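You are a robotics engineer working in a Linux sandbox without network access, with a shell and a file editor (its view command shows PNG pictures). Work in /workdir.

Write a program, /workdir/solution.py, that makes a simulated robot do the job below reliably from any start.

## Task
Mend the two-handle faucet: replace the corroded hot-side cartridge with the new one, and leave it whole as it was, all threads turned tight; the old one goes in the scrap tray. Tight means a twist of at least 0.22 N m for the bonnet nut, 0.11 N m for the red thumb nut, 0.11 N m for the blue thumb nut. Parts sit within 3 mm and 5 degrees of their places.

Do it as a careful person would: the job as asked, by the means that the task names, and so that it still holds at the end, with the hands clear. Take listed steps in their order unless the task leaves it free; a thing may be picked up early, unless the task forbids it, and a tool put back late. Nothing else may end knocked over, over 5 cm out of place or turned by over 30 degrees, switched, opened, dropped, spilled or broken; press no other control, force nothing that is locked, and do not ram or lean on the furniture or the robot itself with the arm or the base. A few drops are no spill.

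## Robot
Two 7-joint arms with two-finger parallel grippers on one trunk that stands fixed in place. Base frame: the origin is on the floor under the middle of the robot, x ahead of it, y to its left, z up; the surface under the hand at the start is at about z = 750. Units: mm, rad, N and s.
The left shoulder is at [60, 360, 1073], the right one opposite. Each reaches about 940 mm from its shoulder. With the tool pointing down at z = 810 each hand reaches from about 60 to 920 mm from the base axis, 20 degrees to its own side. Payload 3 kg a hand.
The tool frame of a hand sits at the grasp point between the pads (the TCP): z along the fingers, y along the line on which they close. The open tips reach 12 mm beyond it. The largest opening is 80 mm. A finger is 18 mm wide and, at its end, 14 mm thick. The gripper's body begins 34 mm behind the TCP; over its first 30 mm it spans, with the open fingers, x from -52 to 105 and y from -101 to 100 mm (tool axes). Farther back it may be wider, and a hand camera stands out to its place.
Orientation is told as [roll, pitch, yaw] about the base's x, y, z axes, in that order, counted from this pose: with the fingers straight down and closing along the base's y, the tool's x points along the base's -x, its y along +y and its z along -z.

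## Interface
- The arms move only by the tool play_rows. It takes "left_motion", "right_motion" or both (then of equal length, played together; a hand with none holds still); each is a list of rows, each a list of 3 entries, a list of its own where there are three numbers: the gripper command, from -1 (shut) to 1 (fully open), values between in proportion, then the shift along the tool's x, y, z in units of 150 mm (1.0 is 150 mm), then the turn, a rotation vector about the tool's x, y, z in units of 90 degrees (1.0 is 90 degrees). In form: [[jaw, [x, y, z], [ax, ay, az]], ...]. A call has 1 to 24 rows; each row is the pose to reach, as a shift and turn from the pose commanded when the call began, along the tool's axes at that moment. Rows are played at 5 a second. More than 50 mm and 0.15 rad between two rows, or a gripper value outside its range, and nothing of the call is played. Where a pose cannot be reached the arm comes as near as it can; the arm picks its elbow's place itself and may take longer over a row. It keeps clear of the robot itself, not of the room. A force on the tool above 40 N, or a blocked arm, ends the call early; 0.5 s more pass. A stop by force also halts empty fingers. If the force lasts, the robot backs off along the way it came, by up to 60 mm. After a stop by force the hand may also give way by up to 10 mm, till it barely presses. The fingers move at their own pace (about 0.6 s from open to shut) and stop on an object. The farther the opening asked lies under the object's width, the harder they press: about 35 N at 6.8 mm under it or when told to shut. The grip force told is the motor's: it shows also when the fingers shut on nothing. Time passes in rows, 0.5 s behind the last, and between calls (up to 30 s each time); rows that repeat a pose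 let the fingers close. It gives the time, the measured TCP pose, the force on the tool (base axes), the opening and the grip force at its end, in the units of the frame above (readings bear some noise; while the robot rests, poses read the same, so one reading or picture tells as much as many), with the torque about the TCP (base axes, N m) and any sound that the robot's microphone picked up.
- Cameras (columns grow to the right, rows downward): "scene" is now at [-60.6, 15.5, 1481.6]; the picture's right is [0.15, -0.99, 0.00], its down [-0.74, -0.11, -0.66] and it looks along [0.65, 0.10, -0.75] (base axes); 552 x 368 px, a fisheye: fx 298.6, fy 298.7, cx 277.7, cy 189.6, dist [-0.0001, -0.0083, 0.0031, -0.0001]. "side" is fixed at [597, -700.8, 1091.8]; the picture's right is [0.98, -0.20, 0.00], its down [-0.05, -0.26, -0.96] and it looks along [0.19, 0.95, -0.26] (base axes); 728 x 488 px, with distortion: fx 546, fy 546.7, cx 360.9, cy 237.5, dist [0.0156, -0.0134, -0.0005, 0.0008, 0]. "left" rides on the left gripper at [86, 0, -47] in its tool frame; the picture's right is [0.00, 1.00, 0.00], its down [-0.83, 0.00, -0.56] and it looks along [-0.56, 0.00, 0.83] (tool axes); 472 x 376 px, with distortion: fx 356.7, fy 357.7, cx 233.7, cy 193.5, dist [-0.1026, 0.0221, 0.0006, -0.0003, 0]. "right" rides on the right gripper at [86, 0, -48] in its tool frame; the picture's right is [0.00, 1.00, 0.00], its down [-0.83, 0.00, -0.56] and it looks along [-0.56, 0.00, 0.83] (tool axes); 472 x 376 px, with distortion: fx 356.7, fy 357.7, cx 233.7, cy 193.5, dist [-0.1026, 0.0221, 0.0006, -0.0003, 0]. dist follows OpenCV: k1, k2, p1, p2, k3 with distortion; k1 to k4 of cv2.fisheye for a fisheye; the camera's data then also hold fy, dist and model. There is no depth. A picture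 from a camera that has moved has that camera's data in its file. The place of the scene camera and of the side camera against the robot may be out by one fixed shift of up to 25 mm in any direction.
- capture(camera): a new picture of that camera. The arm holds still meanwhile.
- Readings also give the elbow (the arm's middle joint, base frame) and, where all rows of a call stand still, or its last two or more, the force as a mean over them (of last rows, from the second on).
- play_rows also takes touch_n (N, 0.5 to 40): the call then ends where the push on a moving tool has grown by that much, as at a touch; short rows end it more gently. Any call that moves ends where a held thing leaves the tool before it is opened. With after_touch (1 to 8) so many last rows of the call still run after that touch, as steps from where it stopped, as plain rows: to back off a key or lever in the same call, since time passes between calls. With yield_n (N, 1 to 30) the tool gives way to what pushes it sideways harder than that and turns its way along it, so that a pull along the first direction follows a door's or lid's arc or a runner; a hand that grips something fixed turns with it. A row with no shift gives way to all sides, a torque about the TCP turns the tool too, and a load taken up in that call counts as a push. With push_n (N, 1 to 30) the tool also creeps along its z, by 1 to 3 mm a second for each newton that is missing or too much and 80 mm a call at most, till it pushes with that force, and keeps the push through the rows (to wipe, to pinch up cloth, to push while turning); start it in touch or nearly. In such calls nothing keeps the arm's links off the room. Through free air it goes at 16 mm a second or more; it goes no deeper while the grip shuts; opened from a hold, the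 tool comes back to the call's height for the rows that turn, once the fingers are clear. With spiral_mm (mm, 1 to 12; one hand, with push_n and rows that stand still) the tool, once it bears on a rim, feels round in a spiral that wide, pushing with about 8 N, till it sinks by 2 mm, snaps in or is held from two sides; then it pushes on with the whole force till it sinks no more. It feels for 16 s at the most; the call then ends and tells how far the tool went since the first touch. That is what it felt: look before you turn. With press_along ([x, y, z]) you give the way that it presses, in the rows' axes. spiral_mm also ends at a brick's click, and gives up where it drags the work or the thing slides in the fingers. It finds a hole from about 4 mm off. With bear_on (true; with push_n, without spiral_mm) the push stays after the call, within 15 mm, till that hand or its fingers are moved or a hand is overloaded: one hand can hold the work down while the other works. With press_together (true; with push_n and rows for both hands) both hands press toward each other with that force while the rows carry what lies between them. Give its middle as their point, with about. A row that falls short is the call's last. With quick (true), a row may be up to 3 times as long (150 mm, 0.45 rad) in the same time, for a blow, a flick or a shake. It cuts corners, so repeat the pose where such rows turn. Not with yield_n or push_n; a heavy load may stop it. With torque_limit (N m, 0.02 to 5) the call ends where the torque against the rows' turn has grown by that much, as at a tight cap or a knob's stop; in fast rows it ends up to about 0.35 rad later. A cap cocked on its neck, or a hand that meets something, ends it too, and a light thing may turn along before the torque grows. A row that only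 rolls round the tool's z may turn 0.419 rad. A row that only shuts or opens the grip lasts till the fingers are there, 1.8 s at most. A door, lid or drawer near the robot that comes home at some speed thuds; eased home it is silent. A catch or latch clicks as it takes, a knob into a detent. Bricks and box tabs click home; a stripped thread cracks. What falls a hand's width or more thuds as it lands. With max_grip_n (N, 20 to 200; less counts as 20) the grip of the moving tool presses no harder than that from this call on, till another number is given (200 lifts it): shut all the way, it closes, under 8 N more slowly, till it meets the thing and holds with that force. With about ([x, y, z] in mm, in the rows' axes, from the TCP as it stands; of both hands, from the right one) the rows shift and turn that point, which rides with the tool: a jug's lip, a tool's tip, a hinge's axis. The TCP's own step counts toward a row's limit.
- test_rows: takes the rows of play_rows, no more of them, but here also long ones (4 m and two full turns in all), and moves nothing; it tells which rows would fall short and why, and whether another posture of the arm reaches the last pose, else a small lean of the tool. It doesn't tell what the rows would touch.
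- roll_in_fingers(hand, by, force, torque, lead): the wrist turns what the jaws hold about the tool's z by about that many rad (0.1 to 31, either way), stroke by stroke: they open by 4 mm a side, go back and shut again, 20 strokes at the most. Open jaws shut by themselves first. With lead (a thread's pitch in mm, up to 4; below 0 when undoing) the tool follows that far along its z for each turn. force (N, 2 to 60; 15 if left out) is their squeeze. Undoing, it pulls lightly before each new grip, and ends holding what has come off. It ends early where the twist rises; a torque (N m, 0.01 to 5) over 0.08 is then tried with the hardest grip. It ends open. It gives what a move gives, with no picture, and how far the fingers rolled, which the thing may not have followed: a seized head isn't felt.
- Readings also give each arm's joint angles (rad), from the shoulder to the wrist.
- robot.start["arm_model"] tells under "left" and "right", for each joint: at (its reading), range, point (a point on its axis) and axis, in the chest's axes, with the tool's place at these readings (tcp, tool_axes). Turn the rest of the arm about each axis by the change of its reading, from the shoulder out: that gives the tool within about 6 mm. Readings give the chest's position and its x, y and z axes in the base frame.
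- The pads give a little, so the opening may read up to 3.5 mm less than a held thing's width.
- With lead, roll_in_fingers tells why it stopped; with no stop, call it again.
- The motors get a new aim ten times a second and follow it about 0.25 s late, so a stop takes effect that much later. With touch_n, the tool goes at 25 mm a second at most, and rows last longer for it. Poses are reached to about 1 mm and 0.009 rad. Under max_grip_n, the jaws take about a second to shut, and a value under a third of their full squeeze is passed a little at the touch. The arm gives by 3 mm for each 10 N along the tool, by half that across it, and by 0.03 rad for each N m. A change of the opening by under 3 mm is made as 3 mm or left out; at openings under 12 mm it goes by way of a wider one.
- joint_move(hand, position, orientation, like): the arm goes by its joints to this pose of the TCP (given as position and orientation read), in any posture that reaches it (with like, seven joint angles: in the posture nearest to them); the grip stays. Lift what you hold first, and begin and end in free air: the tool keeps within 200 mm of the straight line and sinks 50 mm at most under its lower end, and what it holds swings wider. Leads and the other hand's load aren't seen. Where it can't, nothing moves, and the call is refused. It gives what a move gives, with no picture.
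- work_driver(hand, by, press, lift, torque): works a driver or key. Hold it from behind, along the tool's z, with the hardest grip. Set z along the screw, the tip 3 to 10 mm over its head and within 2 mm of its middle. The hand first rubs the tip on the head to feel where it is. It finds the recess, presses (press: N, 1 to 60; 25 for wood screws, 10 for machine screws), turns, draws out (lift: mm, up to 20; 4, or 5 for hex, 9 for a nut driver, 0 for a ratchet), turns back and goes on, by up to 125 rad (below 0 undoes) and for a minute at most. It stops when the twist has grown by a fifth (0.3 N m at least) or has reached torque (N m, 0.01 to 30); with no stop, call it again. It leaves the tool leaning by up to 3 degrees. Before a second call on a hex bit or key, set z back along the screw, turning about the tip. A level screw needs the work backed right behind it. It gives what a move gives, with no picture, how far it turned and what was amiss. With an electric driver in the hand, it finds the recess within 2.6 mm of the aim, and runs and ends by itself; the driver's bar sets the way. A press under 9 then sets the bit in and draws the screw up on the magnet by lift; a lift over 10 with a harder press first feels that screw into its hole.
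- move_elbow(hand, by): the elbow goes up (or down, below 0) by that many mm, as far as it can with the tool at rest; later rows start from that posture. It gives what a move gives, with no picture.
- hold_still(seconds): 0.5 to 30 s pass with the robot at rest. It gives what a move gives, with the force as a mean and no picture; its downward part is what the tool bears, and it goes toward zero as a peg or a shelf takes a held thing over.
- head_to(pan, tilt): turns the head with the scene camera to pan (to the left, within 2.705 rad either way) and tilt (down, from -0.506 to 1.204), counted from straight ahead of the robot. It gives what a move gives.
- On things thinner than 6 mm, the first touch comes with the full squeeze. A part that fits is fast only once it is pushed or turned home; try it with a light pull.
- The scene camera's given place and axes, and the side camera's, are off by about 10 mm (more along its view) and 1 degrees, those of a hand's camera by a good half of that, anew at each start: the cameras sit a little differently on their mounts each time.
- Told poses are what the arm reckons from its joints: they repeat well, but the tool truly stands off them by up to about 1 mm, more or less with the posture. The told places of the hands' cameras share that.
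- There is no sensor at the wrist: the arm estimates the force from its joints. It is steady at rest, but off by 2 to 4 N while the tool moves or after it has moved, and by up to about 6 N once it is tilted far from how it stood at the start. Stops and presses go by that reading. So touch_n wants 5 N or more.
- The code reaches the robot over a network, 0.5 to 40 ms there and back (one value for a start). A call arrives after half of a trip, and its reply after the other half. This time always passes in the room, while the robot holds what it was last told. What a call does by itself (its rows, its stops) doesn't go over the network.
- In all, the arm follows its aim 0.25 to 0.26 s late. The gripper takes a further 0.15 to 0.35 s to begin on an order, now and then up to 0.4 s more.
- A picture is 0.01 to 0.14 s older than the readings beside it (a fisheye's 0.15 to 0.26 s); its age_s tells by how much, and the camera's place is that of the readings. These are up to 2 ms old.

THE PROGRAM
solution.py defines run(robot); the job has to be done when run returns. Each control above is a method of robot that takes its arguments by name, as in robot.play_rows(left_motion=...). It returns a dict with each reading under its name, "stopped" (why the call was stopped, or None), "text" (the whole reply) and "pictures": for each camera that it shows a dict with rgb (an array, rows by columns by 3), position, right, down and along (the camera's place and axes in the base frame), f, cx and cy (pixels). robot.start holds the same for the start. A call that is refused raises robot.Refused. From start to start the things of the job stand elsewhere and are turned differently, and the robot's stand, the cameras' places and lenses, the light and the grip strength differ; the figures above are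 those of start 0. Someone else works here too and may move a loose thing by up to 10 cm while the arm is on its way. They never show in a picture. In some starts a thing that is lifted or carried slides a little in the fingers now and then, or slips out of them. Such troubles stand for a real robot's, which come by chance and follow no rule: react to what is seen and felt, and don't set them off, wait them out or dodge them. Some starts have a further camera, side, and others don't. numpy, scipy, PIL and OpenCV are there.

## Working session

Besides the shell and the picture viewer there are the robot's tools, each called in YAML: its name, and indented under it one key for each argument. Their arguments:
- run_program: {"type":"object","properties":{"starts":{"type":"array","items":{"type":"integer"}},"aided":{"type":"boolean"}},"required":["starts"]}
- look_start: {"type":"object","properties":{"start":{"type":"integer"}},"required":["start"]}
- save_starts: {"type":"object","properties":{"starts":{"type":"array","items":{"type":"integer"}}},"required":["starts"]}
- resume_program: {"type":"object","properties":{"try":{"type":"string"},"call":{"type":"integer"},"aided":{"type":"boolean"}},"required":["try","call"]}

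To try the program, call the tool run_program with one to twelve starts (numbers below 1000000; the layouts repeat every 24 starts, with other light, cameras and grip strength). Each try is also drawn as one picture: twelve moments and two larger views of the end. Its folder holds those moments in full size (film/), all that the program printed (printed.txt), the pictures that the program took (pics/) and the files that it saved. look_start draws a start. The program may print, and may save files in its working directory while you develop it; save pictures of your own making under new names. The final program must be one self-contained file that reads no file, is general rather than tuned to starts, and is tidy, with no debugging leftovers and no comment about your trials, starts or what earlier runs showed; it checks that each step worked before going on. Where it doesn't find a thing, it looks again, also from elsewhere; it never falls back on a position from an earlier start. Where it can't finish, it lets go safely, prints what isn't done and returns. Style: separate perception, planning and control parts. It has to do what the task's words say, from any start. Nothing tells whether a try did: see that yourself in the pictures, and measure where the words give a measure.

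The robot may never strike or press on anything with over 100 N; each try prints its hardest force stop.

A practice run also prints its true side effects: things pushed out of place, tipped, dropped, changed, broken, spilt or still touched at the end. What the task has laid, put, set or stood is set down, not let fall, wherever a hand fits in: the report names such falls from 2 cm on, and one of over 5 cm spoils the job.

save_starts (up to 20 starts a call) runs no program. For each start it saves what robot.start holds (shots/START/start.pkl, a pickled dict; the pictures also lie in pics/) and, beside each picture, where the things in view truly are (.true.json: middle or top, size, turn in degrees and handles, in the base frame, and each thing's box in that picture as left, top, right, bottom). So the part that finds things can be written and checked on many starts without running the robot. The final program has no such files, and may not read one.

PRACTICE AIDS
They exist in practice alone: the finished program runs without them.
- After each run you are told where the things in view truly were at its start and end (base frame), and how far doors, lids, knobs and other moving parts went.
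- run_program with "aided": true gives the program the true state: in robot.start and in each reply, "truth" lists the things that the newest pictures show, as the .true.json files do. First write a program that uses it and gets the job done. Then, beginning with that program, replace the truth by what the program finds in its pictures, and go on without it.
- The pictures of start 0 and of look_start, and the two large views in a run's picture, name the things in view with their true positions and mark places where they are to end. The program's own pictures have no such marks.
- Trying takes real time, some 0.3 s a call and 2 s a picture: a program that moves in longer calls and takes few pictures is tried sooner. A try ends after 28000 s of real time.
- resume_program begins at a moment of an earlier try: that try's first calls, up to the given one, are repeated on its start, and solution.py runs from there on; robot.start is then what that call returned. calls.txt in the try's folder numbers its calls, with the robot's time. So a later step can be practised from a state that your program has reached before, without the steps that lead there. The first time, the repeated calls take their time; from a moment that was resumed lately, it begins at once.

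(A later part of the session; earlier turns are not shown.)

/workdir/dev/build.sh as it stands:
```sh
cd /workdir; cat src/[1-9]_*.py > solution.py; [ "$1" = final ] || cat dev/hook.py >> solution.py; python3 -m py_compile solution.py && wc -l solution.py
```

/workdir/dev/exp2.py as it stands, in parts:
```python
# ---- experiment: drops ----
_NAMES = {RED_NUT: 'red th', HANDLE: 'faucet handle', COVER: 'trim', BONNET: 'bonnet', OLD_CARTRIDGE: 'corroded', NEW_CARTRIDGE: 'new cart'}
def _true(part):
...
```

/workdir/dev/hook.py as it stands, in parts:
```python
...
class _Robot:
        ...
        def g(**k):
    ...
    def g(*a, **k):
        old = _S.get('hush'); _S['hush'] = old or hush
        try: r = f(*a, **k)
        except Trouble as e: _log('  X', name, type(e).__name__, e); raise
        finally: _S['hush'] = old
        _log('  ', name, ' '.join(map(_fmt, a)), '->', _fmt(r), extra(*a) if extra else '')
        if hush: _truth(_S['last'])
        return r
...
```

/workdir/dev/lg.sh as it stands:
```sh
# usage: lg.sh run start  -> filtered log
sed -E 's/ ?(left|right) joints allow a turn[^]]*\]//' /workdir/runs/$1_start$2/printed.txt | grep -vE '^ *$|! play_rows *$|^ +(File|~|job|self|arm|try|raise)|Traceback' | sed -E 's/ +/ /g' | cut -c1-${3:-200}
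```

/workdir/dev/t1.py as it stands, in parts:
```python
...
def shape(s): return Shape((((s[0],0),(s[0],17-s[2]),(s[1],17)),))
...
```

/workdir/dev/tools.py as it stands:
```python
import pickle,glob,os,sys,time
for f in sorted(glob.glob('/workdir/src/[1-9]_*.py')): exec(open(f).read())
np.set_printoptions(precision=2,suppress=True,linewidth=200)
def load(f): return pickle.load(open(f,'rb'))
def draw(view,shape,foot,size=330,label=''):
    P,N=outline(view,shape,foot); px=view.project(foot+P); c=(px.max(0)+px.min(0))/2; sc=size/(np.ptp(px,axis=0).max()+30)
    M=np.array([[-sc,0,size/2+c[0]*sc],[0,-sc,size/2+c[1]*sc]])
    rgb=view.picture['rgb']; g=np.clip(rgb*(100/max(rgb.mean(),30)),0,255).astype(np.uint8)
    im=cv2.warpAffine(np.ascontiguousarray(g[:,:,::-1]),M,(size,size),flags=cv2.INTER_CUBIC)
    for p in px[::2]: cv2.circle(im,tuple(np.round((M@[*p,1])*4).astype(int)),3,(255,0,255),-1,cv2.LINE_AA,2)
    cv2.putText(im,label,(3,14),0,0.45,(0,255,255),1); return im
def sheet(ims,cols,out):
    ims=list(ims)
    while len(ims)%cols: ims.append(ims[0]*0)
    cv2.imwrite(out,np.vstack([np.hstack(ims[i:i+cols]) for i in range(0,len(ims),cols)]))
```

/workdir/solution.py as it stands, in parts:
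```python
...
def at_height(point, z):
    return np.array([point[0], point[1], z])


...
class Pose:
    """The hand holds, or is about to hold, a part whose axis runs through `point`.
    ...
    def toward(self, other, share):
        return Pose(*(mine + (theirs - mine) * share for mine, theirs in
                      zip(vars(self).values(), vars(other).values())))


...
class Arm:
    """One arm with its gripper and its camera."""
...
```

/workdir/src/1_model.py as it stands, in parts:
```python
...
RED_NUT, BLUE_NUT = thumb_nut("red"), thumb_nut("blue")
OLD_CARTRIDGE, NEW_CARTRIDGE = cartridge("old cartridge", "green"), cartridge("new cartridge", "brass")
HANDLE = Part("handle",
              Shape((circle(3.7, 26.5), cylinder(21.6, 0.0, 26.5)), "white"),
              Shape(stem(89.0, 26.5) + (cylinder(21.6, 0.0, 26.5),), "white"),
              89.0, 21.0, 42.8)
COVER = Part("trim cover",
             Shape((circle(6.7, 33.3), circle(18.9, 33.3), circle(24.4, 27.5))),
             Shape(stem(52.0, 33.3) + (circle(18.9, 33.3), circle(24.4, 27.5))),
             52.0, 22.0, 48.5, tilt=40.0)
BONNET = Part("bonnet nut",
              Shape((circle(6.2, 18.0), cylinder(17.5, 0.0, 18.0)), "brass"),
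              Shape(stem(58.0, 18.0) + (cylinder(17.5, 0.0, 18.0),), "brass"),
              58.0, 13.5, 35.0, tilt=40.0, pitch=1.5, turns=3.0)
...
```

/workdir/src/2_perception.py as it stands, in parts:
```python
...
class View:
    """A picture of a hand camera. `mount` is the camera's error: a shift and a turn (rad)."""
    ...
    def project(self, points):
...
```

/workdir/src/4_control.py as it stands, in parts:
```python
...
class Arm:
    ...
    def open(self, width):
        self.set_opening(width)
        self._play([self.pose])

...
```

```bash
cd /workdir; for s in 24 25 26 27 28 29 30 31 32 33 34 35; do echo == $s; bash dev/lg.sh 015 $s 150 | grep -E 'DROP|skip|Stopped|left the tool| X ' | cut -d' ' -f1,3- ; done
```

```text
== 24
 #207 DROP bonnet nut table rel hot [-100.1 130.6] z 759.0 from 53.0 tilt 0 yaw -109.0
 #219 DROP bonnet nut lift rel hot [-101.1 127.6] z 759.0 from 4.0 tilt 0 yaw -108.0
 #232 DROP bonnet nut deck rel hot [-36.1 42.6] z 795.0 from 107.0 tilt 0 yaw -108.0
 #256 DROP trim cover lift rel hot [-67.1 126.6] z 766.0 from 114.0 tilt 180 yaw -51.0
 #284 DROP handle lift rel hot [-117.1 40.6] z 763.0 from 2.0 tilt 0 yaw -90.0
 #300 DROP handle table LOST
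 #315 DROP red thumb nut lift LOST
Stopped: left arm cannot reach that far. Not done: exp.
== 25
 #206 DROP bonnet nut table rel hot [-64.8 117.8] z 770.0 from 127.0 tilt 24 yaw -69.0
 #235 DROP trim cover table rel hot [-127.8 126.8] z 766.0 from 60.0 tilt 0 yaw -89.0
 #247 DROP trim cover lift rel hot [-97.8 89.8] z 773.0 from 47.0 tilt 154 yaw -112.0
 #272 DROP handle table rel hot [-46.8 78.8] z 785.0 from 83.0 tilt 90 yaw -76.0
 #297 DROP red thumb nut lift rel hot [-180.8 35.8] z 758.0 from 2.0 tilt 0 yaw 100.0
 #310 DROP red thumb nut table rel hot [-130.8 68.8] z 758.0 from 60.0 tilt 0 yaw 101.0
 #323 DROP red thumb nut deck rel hot [-38.8 20.8] z 794.0 from 103.0 tilt 0 yaw 101.0
 #347 DROP new cartridge lift rel hot [-32.8 160.8] z 771.0 from 38.0 tilt 93 yaw 13.0
== 26
 #206 DROP bonnet nut table rel hot [-105.8 133.8] z 759.0 from 46.0 tilt 0 yaw -105.0
 #218 DROP bonnet nut lift rel hot [-123.8 135.8] z 759.0 from 18.0 tilt 0 yaw -106.0
 #231 DROP bonnet nut deck rel hot [-81.8 105.8] z 768.0 from 52.0 tilt 90 yaw 56.0
 #256 DROP trim cover table rel hot [-176.8 150.8] z 766.0 from 51.0 tilt 180 yaw 141.0
 #284 DROP handle lift rel hot [-119.8 38.8] z 763.0 from 1.0 tilt 0 yaw -90.0
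 #297 DROP handle table rel hot [-90.8 96.8] z 763.0 from 64.0 tilt 0 yaw -85.0
 #310 DROP handle deck rel hot [-62.8 97.8] z 773.0 from 27.0 tilt 146 yaw 138.0
 #335 DROP red thumb nut table rel hot [-171.8 49.8] z 761.0 from 13.0 tilt 86 yaw 120.0
 #363 DROP new cartridge table rel hot [17.2 98.8] z 763.0 from 38.0 tilt 99 yaw 127.0
== 27
 #205 DROP bonnet nut lift rel hot [-145.3 158.8] z 759.0 from 4.0 tilt 0 yaw -105.0
 #218 DROP bonnet nut table rel hot [-93.3 120.8] z 759.0 from 64.0 tilt 0 yaw -105.0
 #250 DROP bonnet nut deck rel hot [-142.3 188.8] z 759.0 from 84.0 tilt 180 yaw 94.0
 #276 DROP trim cover lift rel hot [-174.3 98.8] z 766.0 from 6.0 tilt 0 yaw -89.0
 #289 DROP trim cover table rel hot [-84.3 110.8] z 766.0 from 90.0 tilt 0 yaw -68.0
 #313 DROP trim cover stem rel hot [-1.3 0.8] z 818.0 from 137.0 tilt 0 yaw -70.0
 #338 DROP handle table rel hot [-79.3 68.8] z 763.0 from 49.0 tilt 0 yaw -89.0
 #362 DROP red thumb nut lift rel hot [-178.3 39.8] z 758.0 from 1.0 tilt 0 yaw 101.0
 #375 DROP red thumb nut table rel hot [-338.3 66.8] z 9.0 from 164.0 tilt 180 yaw -170.0
 #388 DROP new cartridge lift rel hot [-13.3 137.8] z 790.0 from 1.0 tilt 0 yaw 17.0
 #401 DROP new cartridge table rel hot [ -9.3 132.8] z 785.0 from 6.0 tilt 46 yaw 27.0
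== 28
 #208 DROP bonnet nut table rel hot [-117.3 128.6] z 759.0 from 49.0 tilt 0 yaw -105.0
 #220 DROP bonnet nut lift rel hot [-105.3 130.6] z 759.0 from 11.0 tilt 0 yaw -104.0
 #233 DROP bonnet nut deck rel hot [-58.3 96.6] z 768.0 from 57.0 tilt 142 yaw 129.0
 #255 DROP trim cover lift rel hot [-171.3 96.6] z 766.0 from 10.0 tilt 0 yaw -90.0
 #268 DROP trim cover table rel hot [-107.3 229.6] z 775.0 from 149.0 tilt 90 yaw 155.0
 #296 DROP handle lift rel hot [-124.3 38.6] z 763.0 from 3.0 tilt 0 yaw -90.0
 #309 DROP handle table rel hot [-73.3 74.6] z 763.0 from 62.0 tilt 0 yaw -84.0
 #334 DROP red thumb nut table rel hot [-132.3 69.6] z 758.0 from 58.0 tilt 0 yaw 100.0
 #346 DROP red thumb nut lift rel hot [-130.3 68.6] z 758.0 from 2.0 tilt 0 yaw 101.0
 #359 DROP red thumb nut deck rel hot [-44.3 24.6] z 794.0 from 95.0 tilt 0 yaw 101.0
 #383 DROP new cartridge table rel hot [61.7 96.6] z 759.0 from 86.0 tilt 99 yaw 128.0
== 29
 #205 DROP bonnet nut lift rel hot [-132. 169.3] z 759.0 from 19.0 tilt 0 yaw -105.0
 #218 DROP bonnet nut table rel hot [-75. 136.3] z 759.0 from 66.0 tilt 0 yaw -107.0
 #257 skip bonnet nut the bonnet nut cannot be picked up
 #272 DROP trim cover table rel hot [-161. 154.3] z 766.0 from 56.0 tilt 180 yaw 122.0
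 #301 DROP handle table rel hot [-74. 92.3] z 763.0 from 69.0 tilt 0 yaw -96.0
 #314 DROP handle lift rel hot [-75. 92.3] z 763.0 from 2.0 tilt 0 yaw -96.0
 #339 DROP handle stem rel hot [0. 1.3] z 852.0 from 159.0 tilt 2 yaw -97.0
 #364 DROP red thumb nut table rel hot [-93. 95.3] z 758.0 from 102.0 tilt 0 yaw 93.0
 #378 DROP red thumb nut lift rel hot [-92. 96.3] z 758.0 from 1.0 tilt 0 yaw 92.0
 #393 DROP red thumb nut deck rel hot [-33. 37.3] z 794.0 from 83.0 tilt 0 yaw 92.0
 #425 DROP new cartridge table rel hot [189. 112.3] z 759.0 from 194.0 tilt 99 yaw -156.0
== 30
 #205 DROP bonnet nut lift rel hot [-66.1 181.9] z 767.0 from 86.0 tilt 33 yaw -102.0
 #233 DROP trim cover lift rel hot [-71.1 139.9] z 774.0 from 115.0 tilt 147 yaw -62.0
 #261 DROP handle lift rel hot [-118.1 37.9] z 763.0 from 2.0 tilt 0 yaw -90.0
 #274 DROP handle table rel hot [-79.1 63.9] z 763.0 from 47.0 tilt 0 yaw -90.0
 #299 DROP red thumb nut table rel hot [-134.1 70.9] z 758.0 from 57.0 tilt 0 yaw 99.0
 #311 DROP red thumb nut lift rel hot [-132.1 69.9] z 758.0 from 3.0 tilt 0 yaw 99.0
 #325 DROP red thumb nut stem rel hot [85.9 4.9] z 758.0 from 228.0 tilt 0 yaw 47.0
 #346 DROP new cartridge lift rel hot [-14.1 146.9] z 791.0 from 8.0 tilt 17 yaw -5.0
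== 31
 #204 ! play_rows stopped in row 4 (left hand): the held thing left the tool; the commanded pose is now the measured one
 #206 DROP bonnet nut REAL rel hot [-142.3 174.2] z 759.0 from 38.0 tilt 0 yaw -104.0
 #219 DROP bonnet nut lift rel hot [-158.3 174.2] z 759.0 from 15.0 tilt 0 yaw -113.0
 #235 DROP bonnet nut deck rel hot [-117.3 86.2] z 759.0 from 97.0 tilt 0 yaw 71.0
 #249 DROP trim cover table rel hot [-1010.3 -12.8] z 25.0 from 838.0 tilt 90 yaw 134.0
 #261 DROP handle lift rel hot [-121.3 41.2] z 763.0 from 3.0 tilt 0 yaw -88.0
 #274 DROP handle table rel hot [-86.3 44.2] z 763.0 from 35.0 tilt 180 yaw -148.0
 #300 DROP red thumb nut table rel hot [-193.3 69.2] z 758.0 from 32.0 tilt 0 yaw 37.0
 #312 DROP red thumb nut lift rel hot [-193.3 69.2] z 758.0 from 0.0 tilt 0 yaw 36.0
 #325 DROP red thumb nut deck rel hot [-72.3 -6.8] z 759.0 from 142.0 tilt 180 yaw -23.0
 #349 DROP new cartridge table rel hot [124.7 210.2] z 759.0 from 158.0 tilt 99 yaw -121.0
== 32
 #188 ! play_rows stopped in row 4 (left hand): the held thing left the tool; the commanded pose is now the measured one
Stopped: bonnet nut has slipped out of the fingers. Not done: exp.
== 33
 #206 DROP bonnet nut lift rel hot [-131.2 144.9] z 759.0 from 57.0 tilt 180 yaw -135.0
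 #234 DROP trim cover lift rel hot [-146.2 95.9] z 766.0 from 34.0 tilt 0 yaw -90.0
 #250 DROP trim cover table LOST
 #265 DROP handle lift LOST
 #281 DROP red thumb nut table LOST
 #298 DROP new cartridge lift LOST
== 34
 #212 DROP bonnet nut lift rel hot [-180.1 166.1] z 759.0 from 2.0 tilt 0 yaw -48.0
 #225 DROP bonnet nut table rel hot [-160.1 137.1] z 768.0 from 36.0 tilt 90 yaw -22.0
 #253 DROP trim cover lift rel hot [-167.1 100.1] z 766.0 from 13.0 tilt 0 yaw -89.0
 #266 DROP trim cover table rel hot [-274.1 97.1] z 16.0 from 108.0 tilt 0 yaw -59.0
 #292 skip trim cover the trim cover is nowhere to be seen
 #311 DROP handle lift rel hot [-121.1 -35.9] z 763.0 from 2.0 tilt 0 yaw -87.0
 #324 DROP handle table rel hot [-97.1 -21.9] z 763.0 from 28.0 tilt 0 yaw -87.0
 #330 X close_on Trouble stopped in row 1 (left hand): the force on the tool passed its limit at 40 N (the readings are from after the stop); th
 #330 skip handle stopped in row 1 (left hand): the force on the tool passed its limit at 40 N (the readings are from after the stop); the comma
 #345 DROP red thumb nut lift rel hot [-177.1 33.1] z 758.0 from 3.0 tilt 0 yaw 100.0
 #358 DROP red thumb nut table rel hot [-78.1 101.1] z 758.0 from 119.0 tilt 0 yaw 100.0
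 #372 DROP red thumb nut stem rel hot [-205.1 133.1] z 11.0 from 132.0 tilt 86 yaw 105.0
 #386 DROP new cartridge table rel hot [ 52.9 106.1] z 767.0 from 65.0 tilt 76 yaw 27.0
== 35
 #206 DROP bonnet nut lift rel hot [-145.8 162.1] z 759.0 from 3.0 tilt 0 yaw -105.0
 #219 DROP bonnet nut table rel hot [-41.8 87.1] z 767.0 from 128.0 tilt 90 yaw 178.0
 #243 DROP trim cover lift rel hot [-169.8 91.1] z 766.0 from 14.0 tilt 0 yaw -93.0
 #252 ! play_rows stopped in row 2 (left hand): the held thing left the tool; the commanded pose is now the measured one
 #254 DROP trim cover REAL rel hot [-132.8 90.1] z 766.0 from 36.0 tilt 0 yaw -96.0
 #265 ! play_rows heard: thud stopped in row 4 (left hand): the held thing left the tool; the commanded pose is now the measured one
 #267 DROP trim cover REAL rel hot [-66.8 111.1] z 774.0 from 70.0 tilt 147 yaw -60.0
 #291 DROP handle lift rel hot [-117.8 41.1] z 763.0 from 2.0 tilt 0 yaw -90.0
 #304 DROP handle table rel hot [-78.8 62.1] z 763.0 from 43.0 tilt 0 yaw -93.0
 #329 DROP red thumb nut table rel hot [-142.8 66.1] z 758.0 from 43.0 tilt 0 yaw 79.0
 #341 DROP red thumb nut lift rel hot [-140.8 67.1] z 758.0 from 2.0 tilt 0 yaw 80.0
 #354 DROP red thumb nut deck rel hot [-71.8 -82.9] z 761.0 from 165.0 tilt 90 yaw -102.0
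 #378 DROP new cartridge table rel hot [ 17.2 140.1] z 790.0 from 33.0 tilt 0 yaw -36.0
 #390 DROP new cartridge lift rel hot [ 16.2 141.1] z 790.0 from 1.0 tilt 0 yaw -35.0
 #404 DROP new cartridge stem rel hot [108.2 45.1] z 759.0 from 133.0 tilt 99 yaw -165.0
```

```bash
cd /workdir && cat > dev/ds.py <<'EOF'
exec(open('/workdir/dev/tools.py').read())
import re
NAMES={'red thumb nut':'red th','handle':'faucet handle','trim cover':'trim','bonnet nut':'bonnet','old cartridge':'corroded','new cartridge':'new cart'}
PARTS={p.name:p for p in (RED_NUT,HANDLE,COVER,BONNET,OLD_CARTRIDGE,NEW_CARTRIDGE)}
def cases():
    out=[]
    for s in range(24,36):
        cur=None
        for l in open(f'/workdir/runs/015_start{s}/printed.txt'):
            m=re.search(r'DROP (.*) (lift|table|deck|stem|REAL) rel hot',l)
            if m: cur=dict(start=s,part=m[1],files=[]); continue
            m=re.search(r'VIEW (.*) (p\d+)',l)
            if m:
                if not cur['files']: out.append(cur)
                cur['files'].append(f"/workdir/runs/015_start{s}/p{int(m[2][1:]):03d}.pkl")
    for c in out:
        c['d']=[load(f) for f in c['files']]
        c['truth']=None
        for d in c['d']:
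            blue=[t for t in d['truth'] if t['name'].startswith('blue')]
            for t in d['truth']:
                if t['name'].startswith(NAMES[c['part']]) and not (abs(t['centre'][0]-773)<5 and t['centre'][1]<70 and t['centre'][2]>810): c['truth']=t
    return [c for c in out if c['truth']]
def crop(view,c,size=200,mm=90,label=''):
    px=view.project(np.array(c,float)); sc=size/(mm*view.focal[0]/np.linalg.norm(c-view.place))
    M=np.array([[-sc,0,size/2+px[0]*sc],[0,-sc,size/2+px[1]*sc]])
    rgb=view.picture['rgb']; g=np.clip(rgb*(100/max(rgb.mean(),30)),0,255).astype(np.uint8)
    im=cv2.warpAffine(np.ascontiguousarray(g[:,:,::-1]),M,(size,size),flags=cv2.INTER_CUBIC)
    cv2.putText(im,label,(3,14),0,0.45,(0,255,255),1); return im,M
EOF
cat > dev/v1.py <<'EOF'
exec(open('/workdir/dev/ds.py').read())
C=cases(); print(len(C))
for name,out in (('trim cover','a'),('bonnet nut','b'),('handle','c'),('red thumb nut','c'),('new cartridge','d')):
    pass
groups={'a':['trim cover'],'b':['bonnet nut'],'c':['handle','red thumb nut'],'d':['new cartridge']}
for k,names in groups.items():
    ims=[]
    for c in C:
        if c['part'] in names and c['truth']['tilt']>5:
            row=[crop(View(d['pic'],d['mount']),np.array(c['truth']['centre']),220,{'red thumb nut':50,'new cartridge':110}.get(c['part'],85),f"{c['start']} t{c['truth']['tilt']} z{c['truth']['centre'][2]:.0f}")[0] for d in c['d']]
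            while len(row)<4: row.append(row[0]*0)
            ims+=row
    sheet(ims,8,f'/workdir/pics/drop_{k}.png')
EOF
python3 dev/v1.py
```

```text
40
```

View /workdir/pics/drop_a.png

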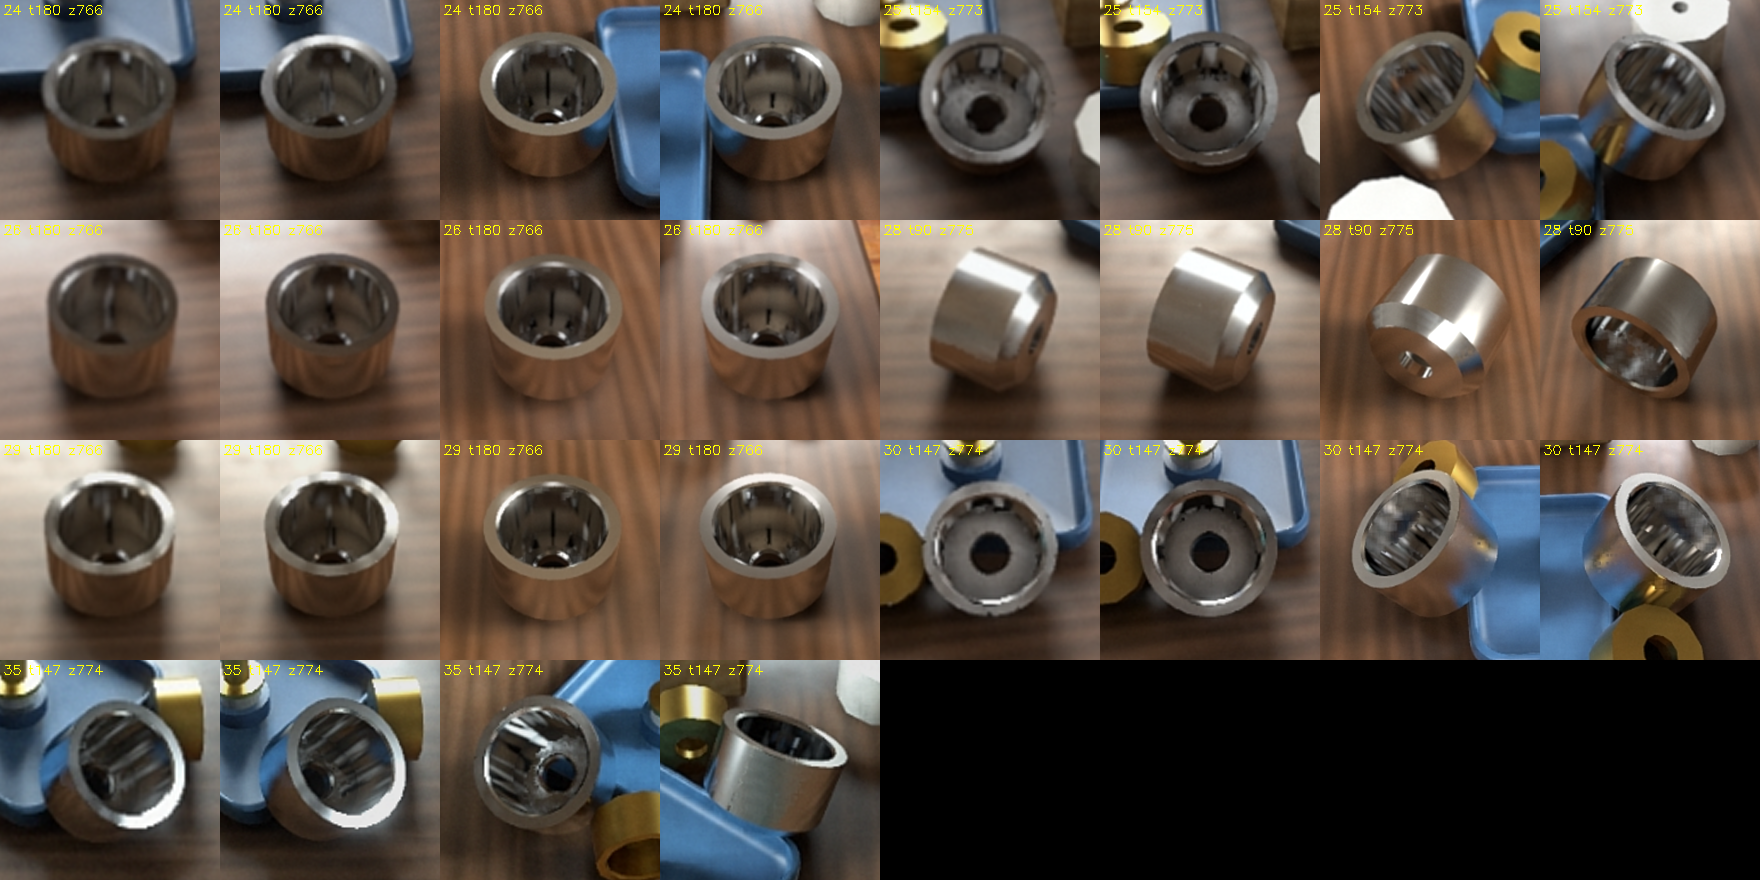

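View /workdir/pics/drop_b.png

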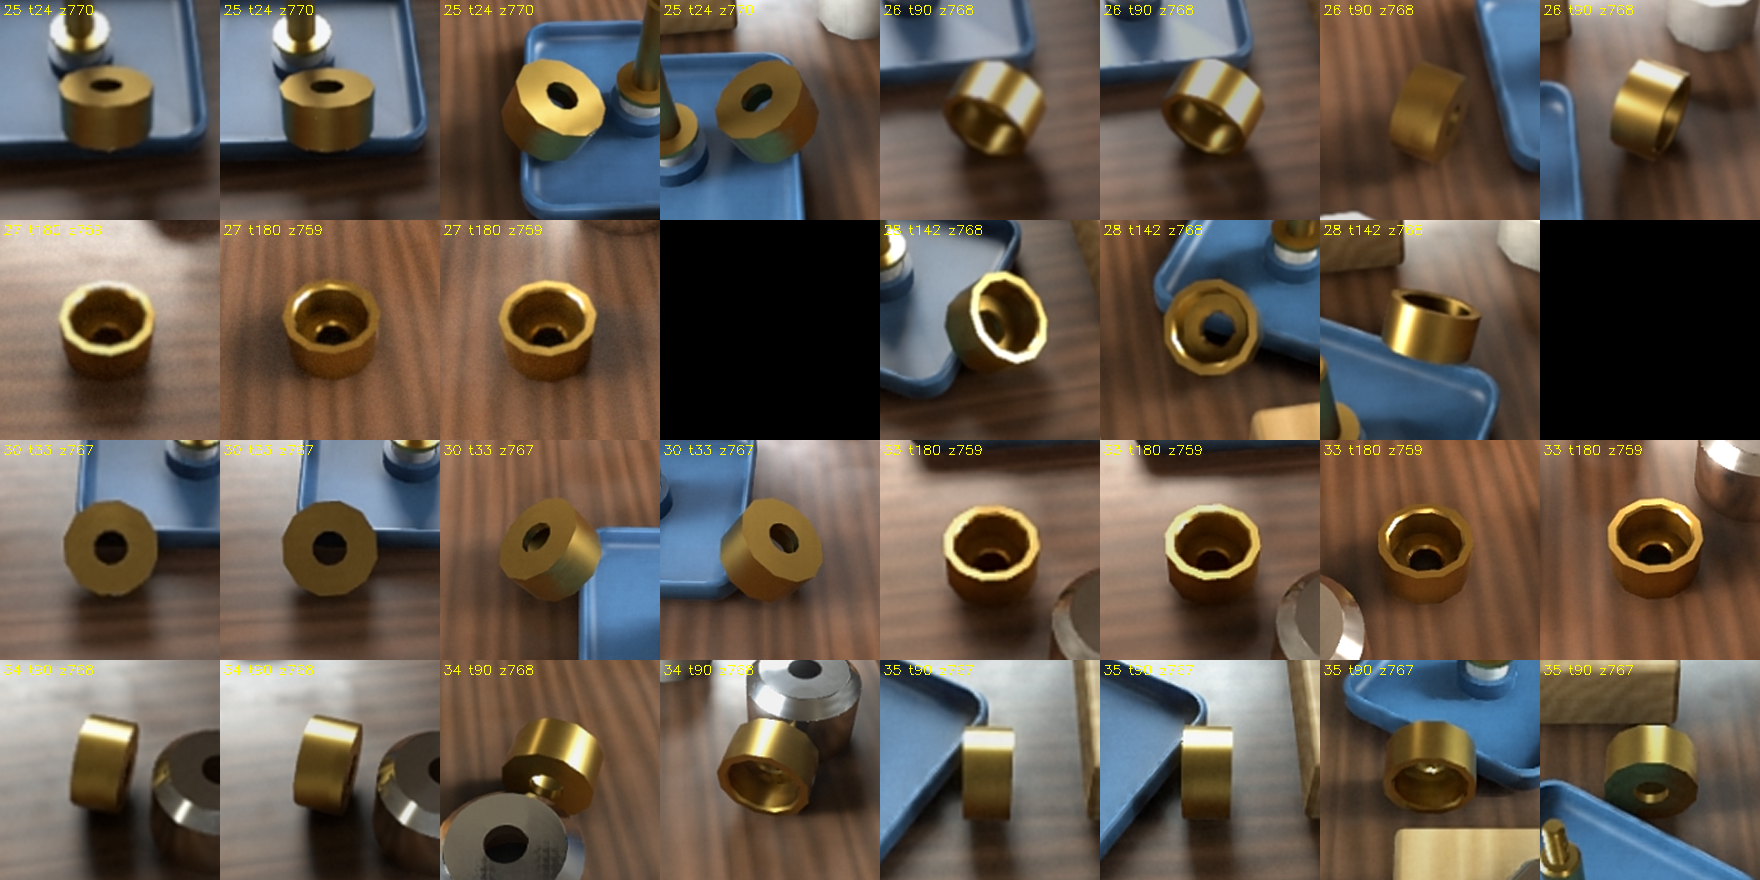

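View /workdir/pics/drop_c.png

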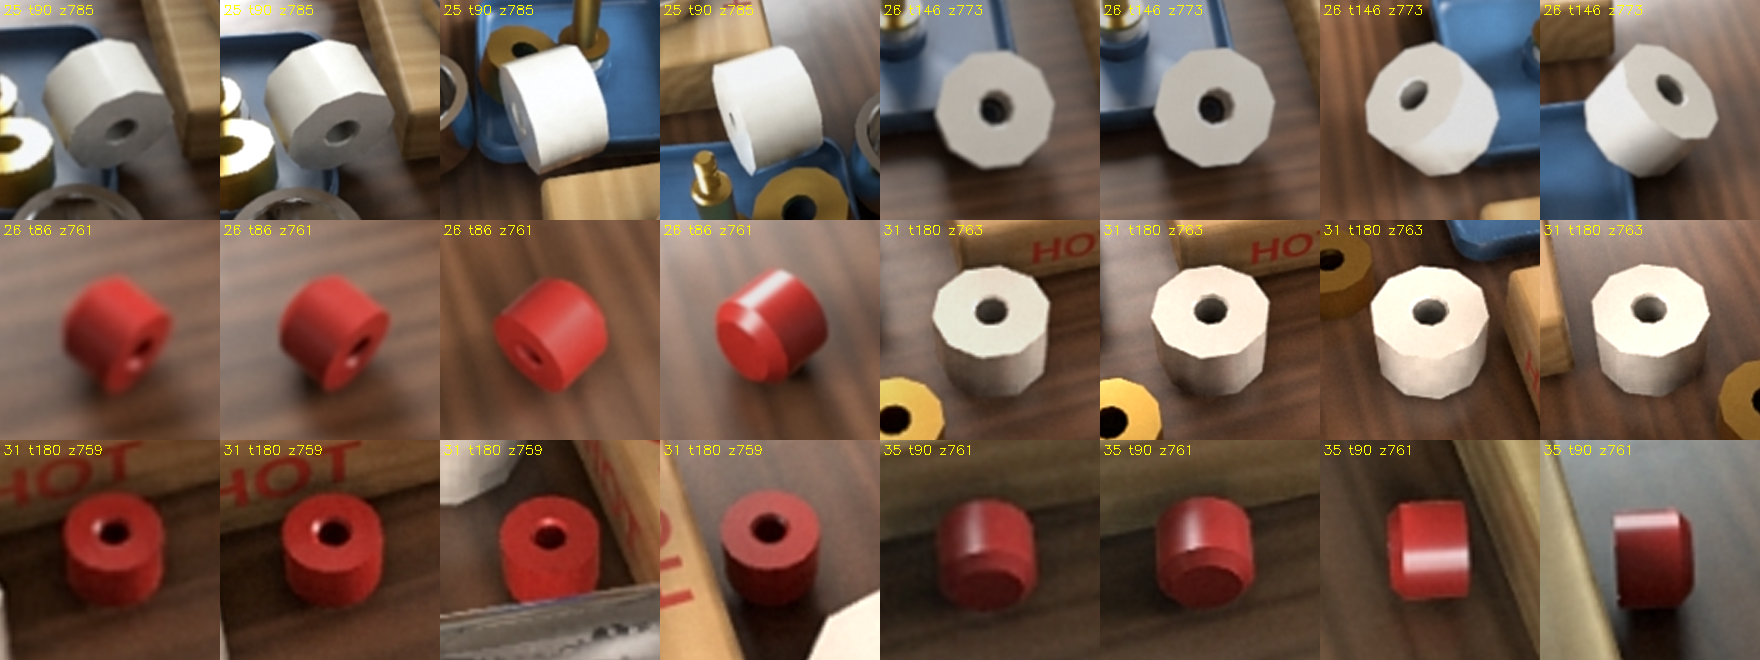

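View /workdir/pics/drop_d.png

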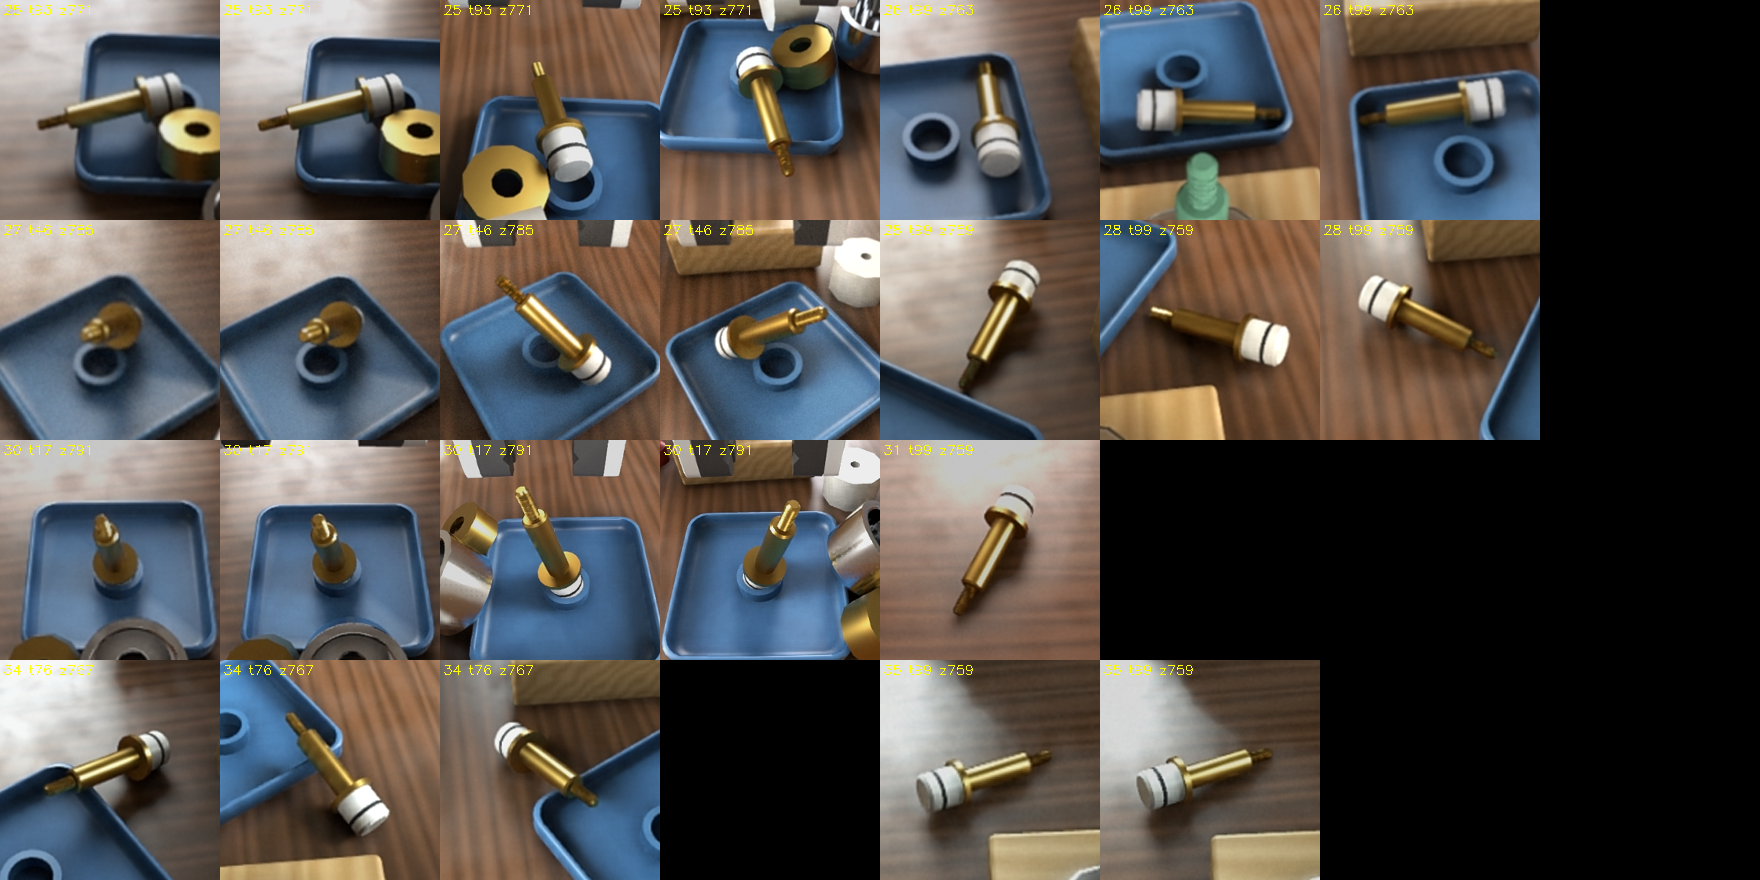

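```bash
cd /workdir && python3 - <<'EOF'
import cv2,numpy as np,glob
a=cv2.imread(glob.glob('shots/3/pics/*scene.png')[0]); b=cv2.imread(glob.glob('shots/11/pics/*scene.png')[0]); c=cv2.imread(glob.glob('shots/3/pics/*side.png')[0])
a=cv2.resize(a,None,fx=1.6,fy=1.6,interpolation=cv2.INTER_CUBIC); b=cv2.resize(b,None,fx=1.6,fy=1.6,interpolation=cv2.INTER_CUBIC)
top=np.hstack([a,b]); 
c1=cv2.resize(c,(883,592)); c2=cv2.resize(c[150:330,230:500],(883,592),interpolation=cv2.INTER_CUBIC)
cv2.imwrite('pics/env.png',np.vstack([top,np.hstack([c1,c2])[:,:top.shape[1]]]))
EOF
```

```text
(no output)
```

View /workdir/pics/env.png

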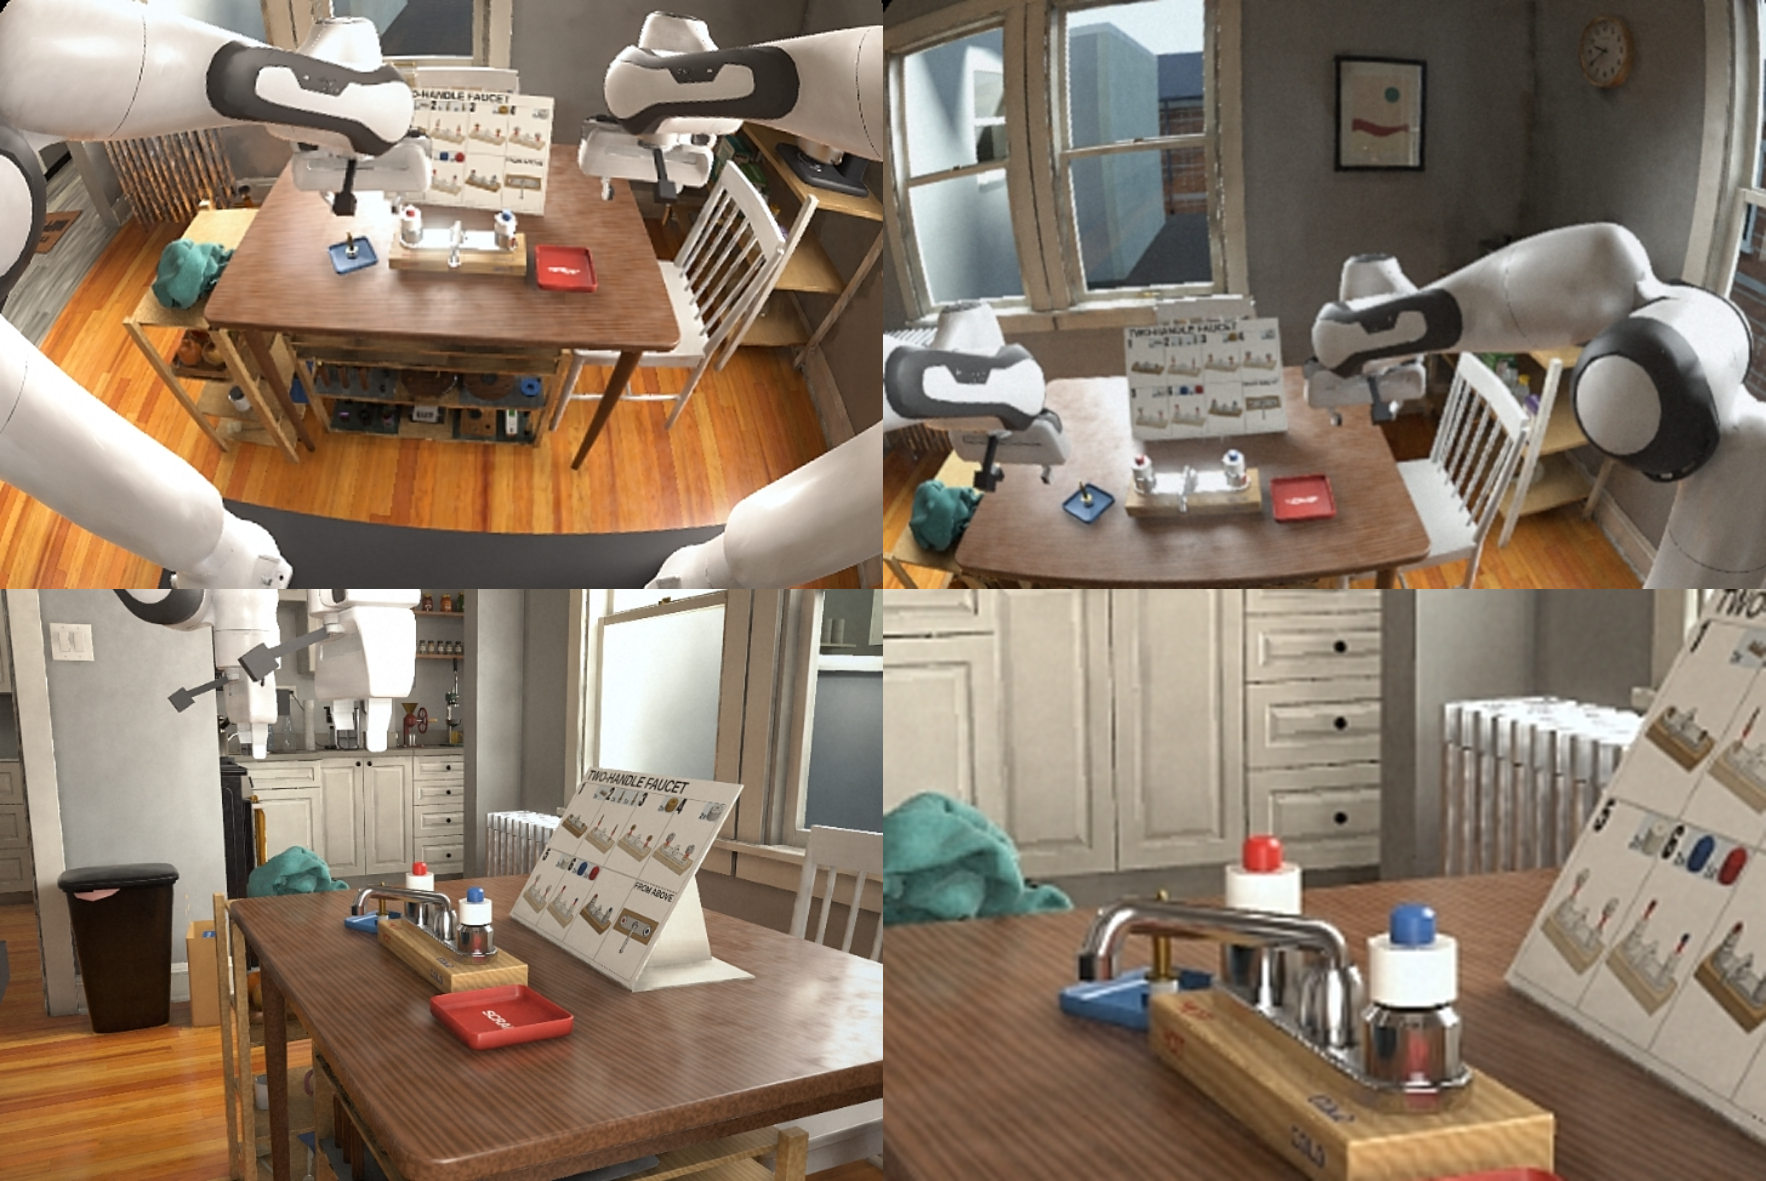

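```bash
cd /workdir && cat > dev/exp3.py <<'EOF'

def run(robot):
    arm = Arm(robot, 'left')
    tcp, axes = arm.commanded
    def rows(poses):
        out = []; prev = np.zeros(3); R0 = Rotation.from_matrix(axes)
        for p in poses:
            rv = Rotation.from_matrix(axes.T @ p.axes).as_rotvec()
            out.append([1.0, ((p.tcp - tcp) @ axes / 150).tolist(), (rv / (np.pi / 2)).tolist()])
        return out
    for spot in ((600, 0), (600, 150), (600, 280), (670, 280), (600, 400), (670, 400), (600, 500)):
        for yaw in (-225, -200, -180, -150, -120, -90, 60, 90, 120):
            pt = np.array([*spot, 840.0])
            poses = [arm.pose.toward(Pose(pt, yaw), k / 5) for k in range(1, 6)]
            poses += [Pose(pt, yaw, -15)] + [Pose(pt, yaw, t) for t in (20, 40, 55, 72)] + [Pose(at_height(pt, 765), yaw, 72), Pose(at_height(pt, 798), yaw, 85)]
            r = robot.test_rows(left_motion=rows(poses))
            print(spot, yaw, r['text'][:330].replace('\n', ' | '))
    print(' ' * 2500)
EOF
bash dev/build.sh final && cat dev/exp3.py >> solution.py
```

```text
1033 solution.py
```

run_program:
  starts: [3]
  aided: true

```text
start 3: the program ran to its end; ended at 3 s after 63 calls; force stops 0; side effects: none; picture: runs/016_start3/film.png
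truly, at the start (base frame, mm): two-handle faucet middle [730.0, 60.0, 816.0], turned -90.0 degrees; new cartridge middle [758.0, 302.0, 790.0], turned 28.0 degrees; trim cover middle [773.0, 162.0, 818.0], turned -90.0 degrees; faucet handle middle [773.0, 162.0, 852.0], turned -90.0 degrees; trim cover middle [773.0, -42.0, 818.0], turned -90.0 degrees; faucet handle middle [773.0, -42.0, 852.0], turned -90.0 degrees; red thumb nut middle [773.0, 162.0, 874.0], turned -90.0 degrees; blue thumb nut middle [773.0, -42.0, 874.0], turned -90.0 degrees; scrap tray inside top [740.0, -180.0, 754.0], turned -90.0 degrees; scrap tray middle [740.0, -180.0, 761.0], turned -90.0 degrees; spares dish middle [758.0, 302.0, 757.0], turned -62.0 degrees
truly, at the end (base frame, mm): two-handle faucet middle [730.0, 60.0, 816.0], turned -90.0 degrees; new cartridge middle [758.0, 302.0, 790.0], turned 28.0 degrees; trim cover middle [773.0, 162.0, 818.0], turned -90.0 degrees; faucet handle middle [773.0, 162.0, 852.0], turned -90.0 degrees; trim cover middle [773.0, -42.0, 818.0], turned -90.0 degrees; faucet handle middle [773.0, -42.0, 852.0], turned -90.0 degrees; red thumb nut middle [773.0, 162.0, 874.0], turned -90.0 degrees; blue thumb nut middle [773.0, -42.0, 874.0], turned -90.0 degrees; scrap tray inside top [740.0, -180.0, 754.0], turned -90.0 degrees; scrap tray middle [740.0, -180.0, 761.0], turned -90.0 degrees; spares dish middle [758.0, 302.0, 757.0], turned -62.0 degrees
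```

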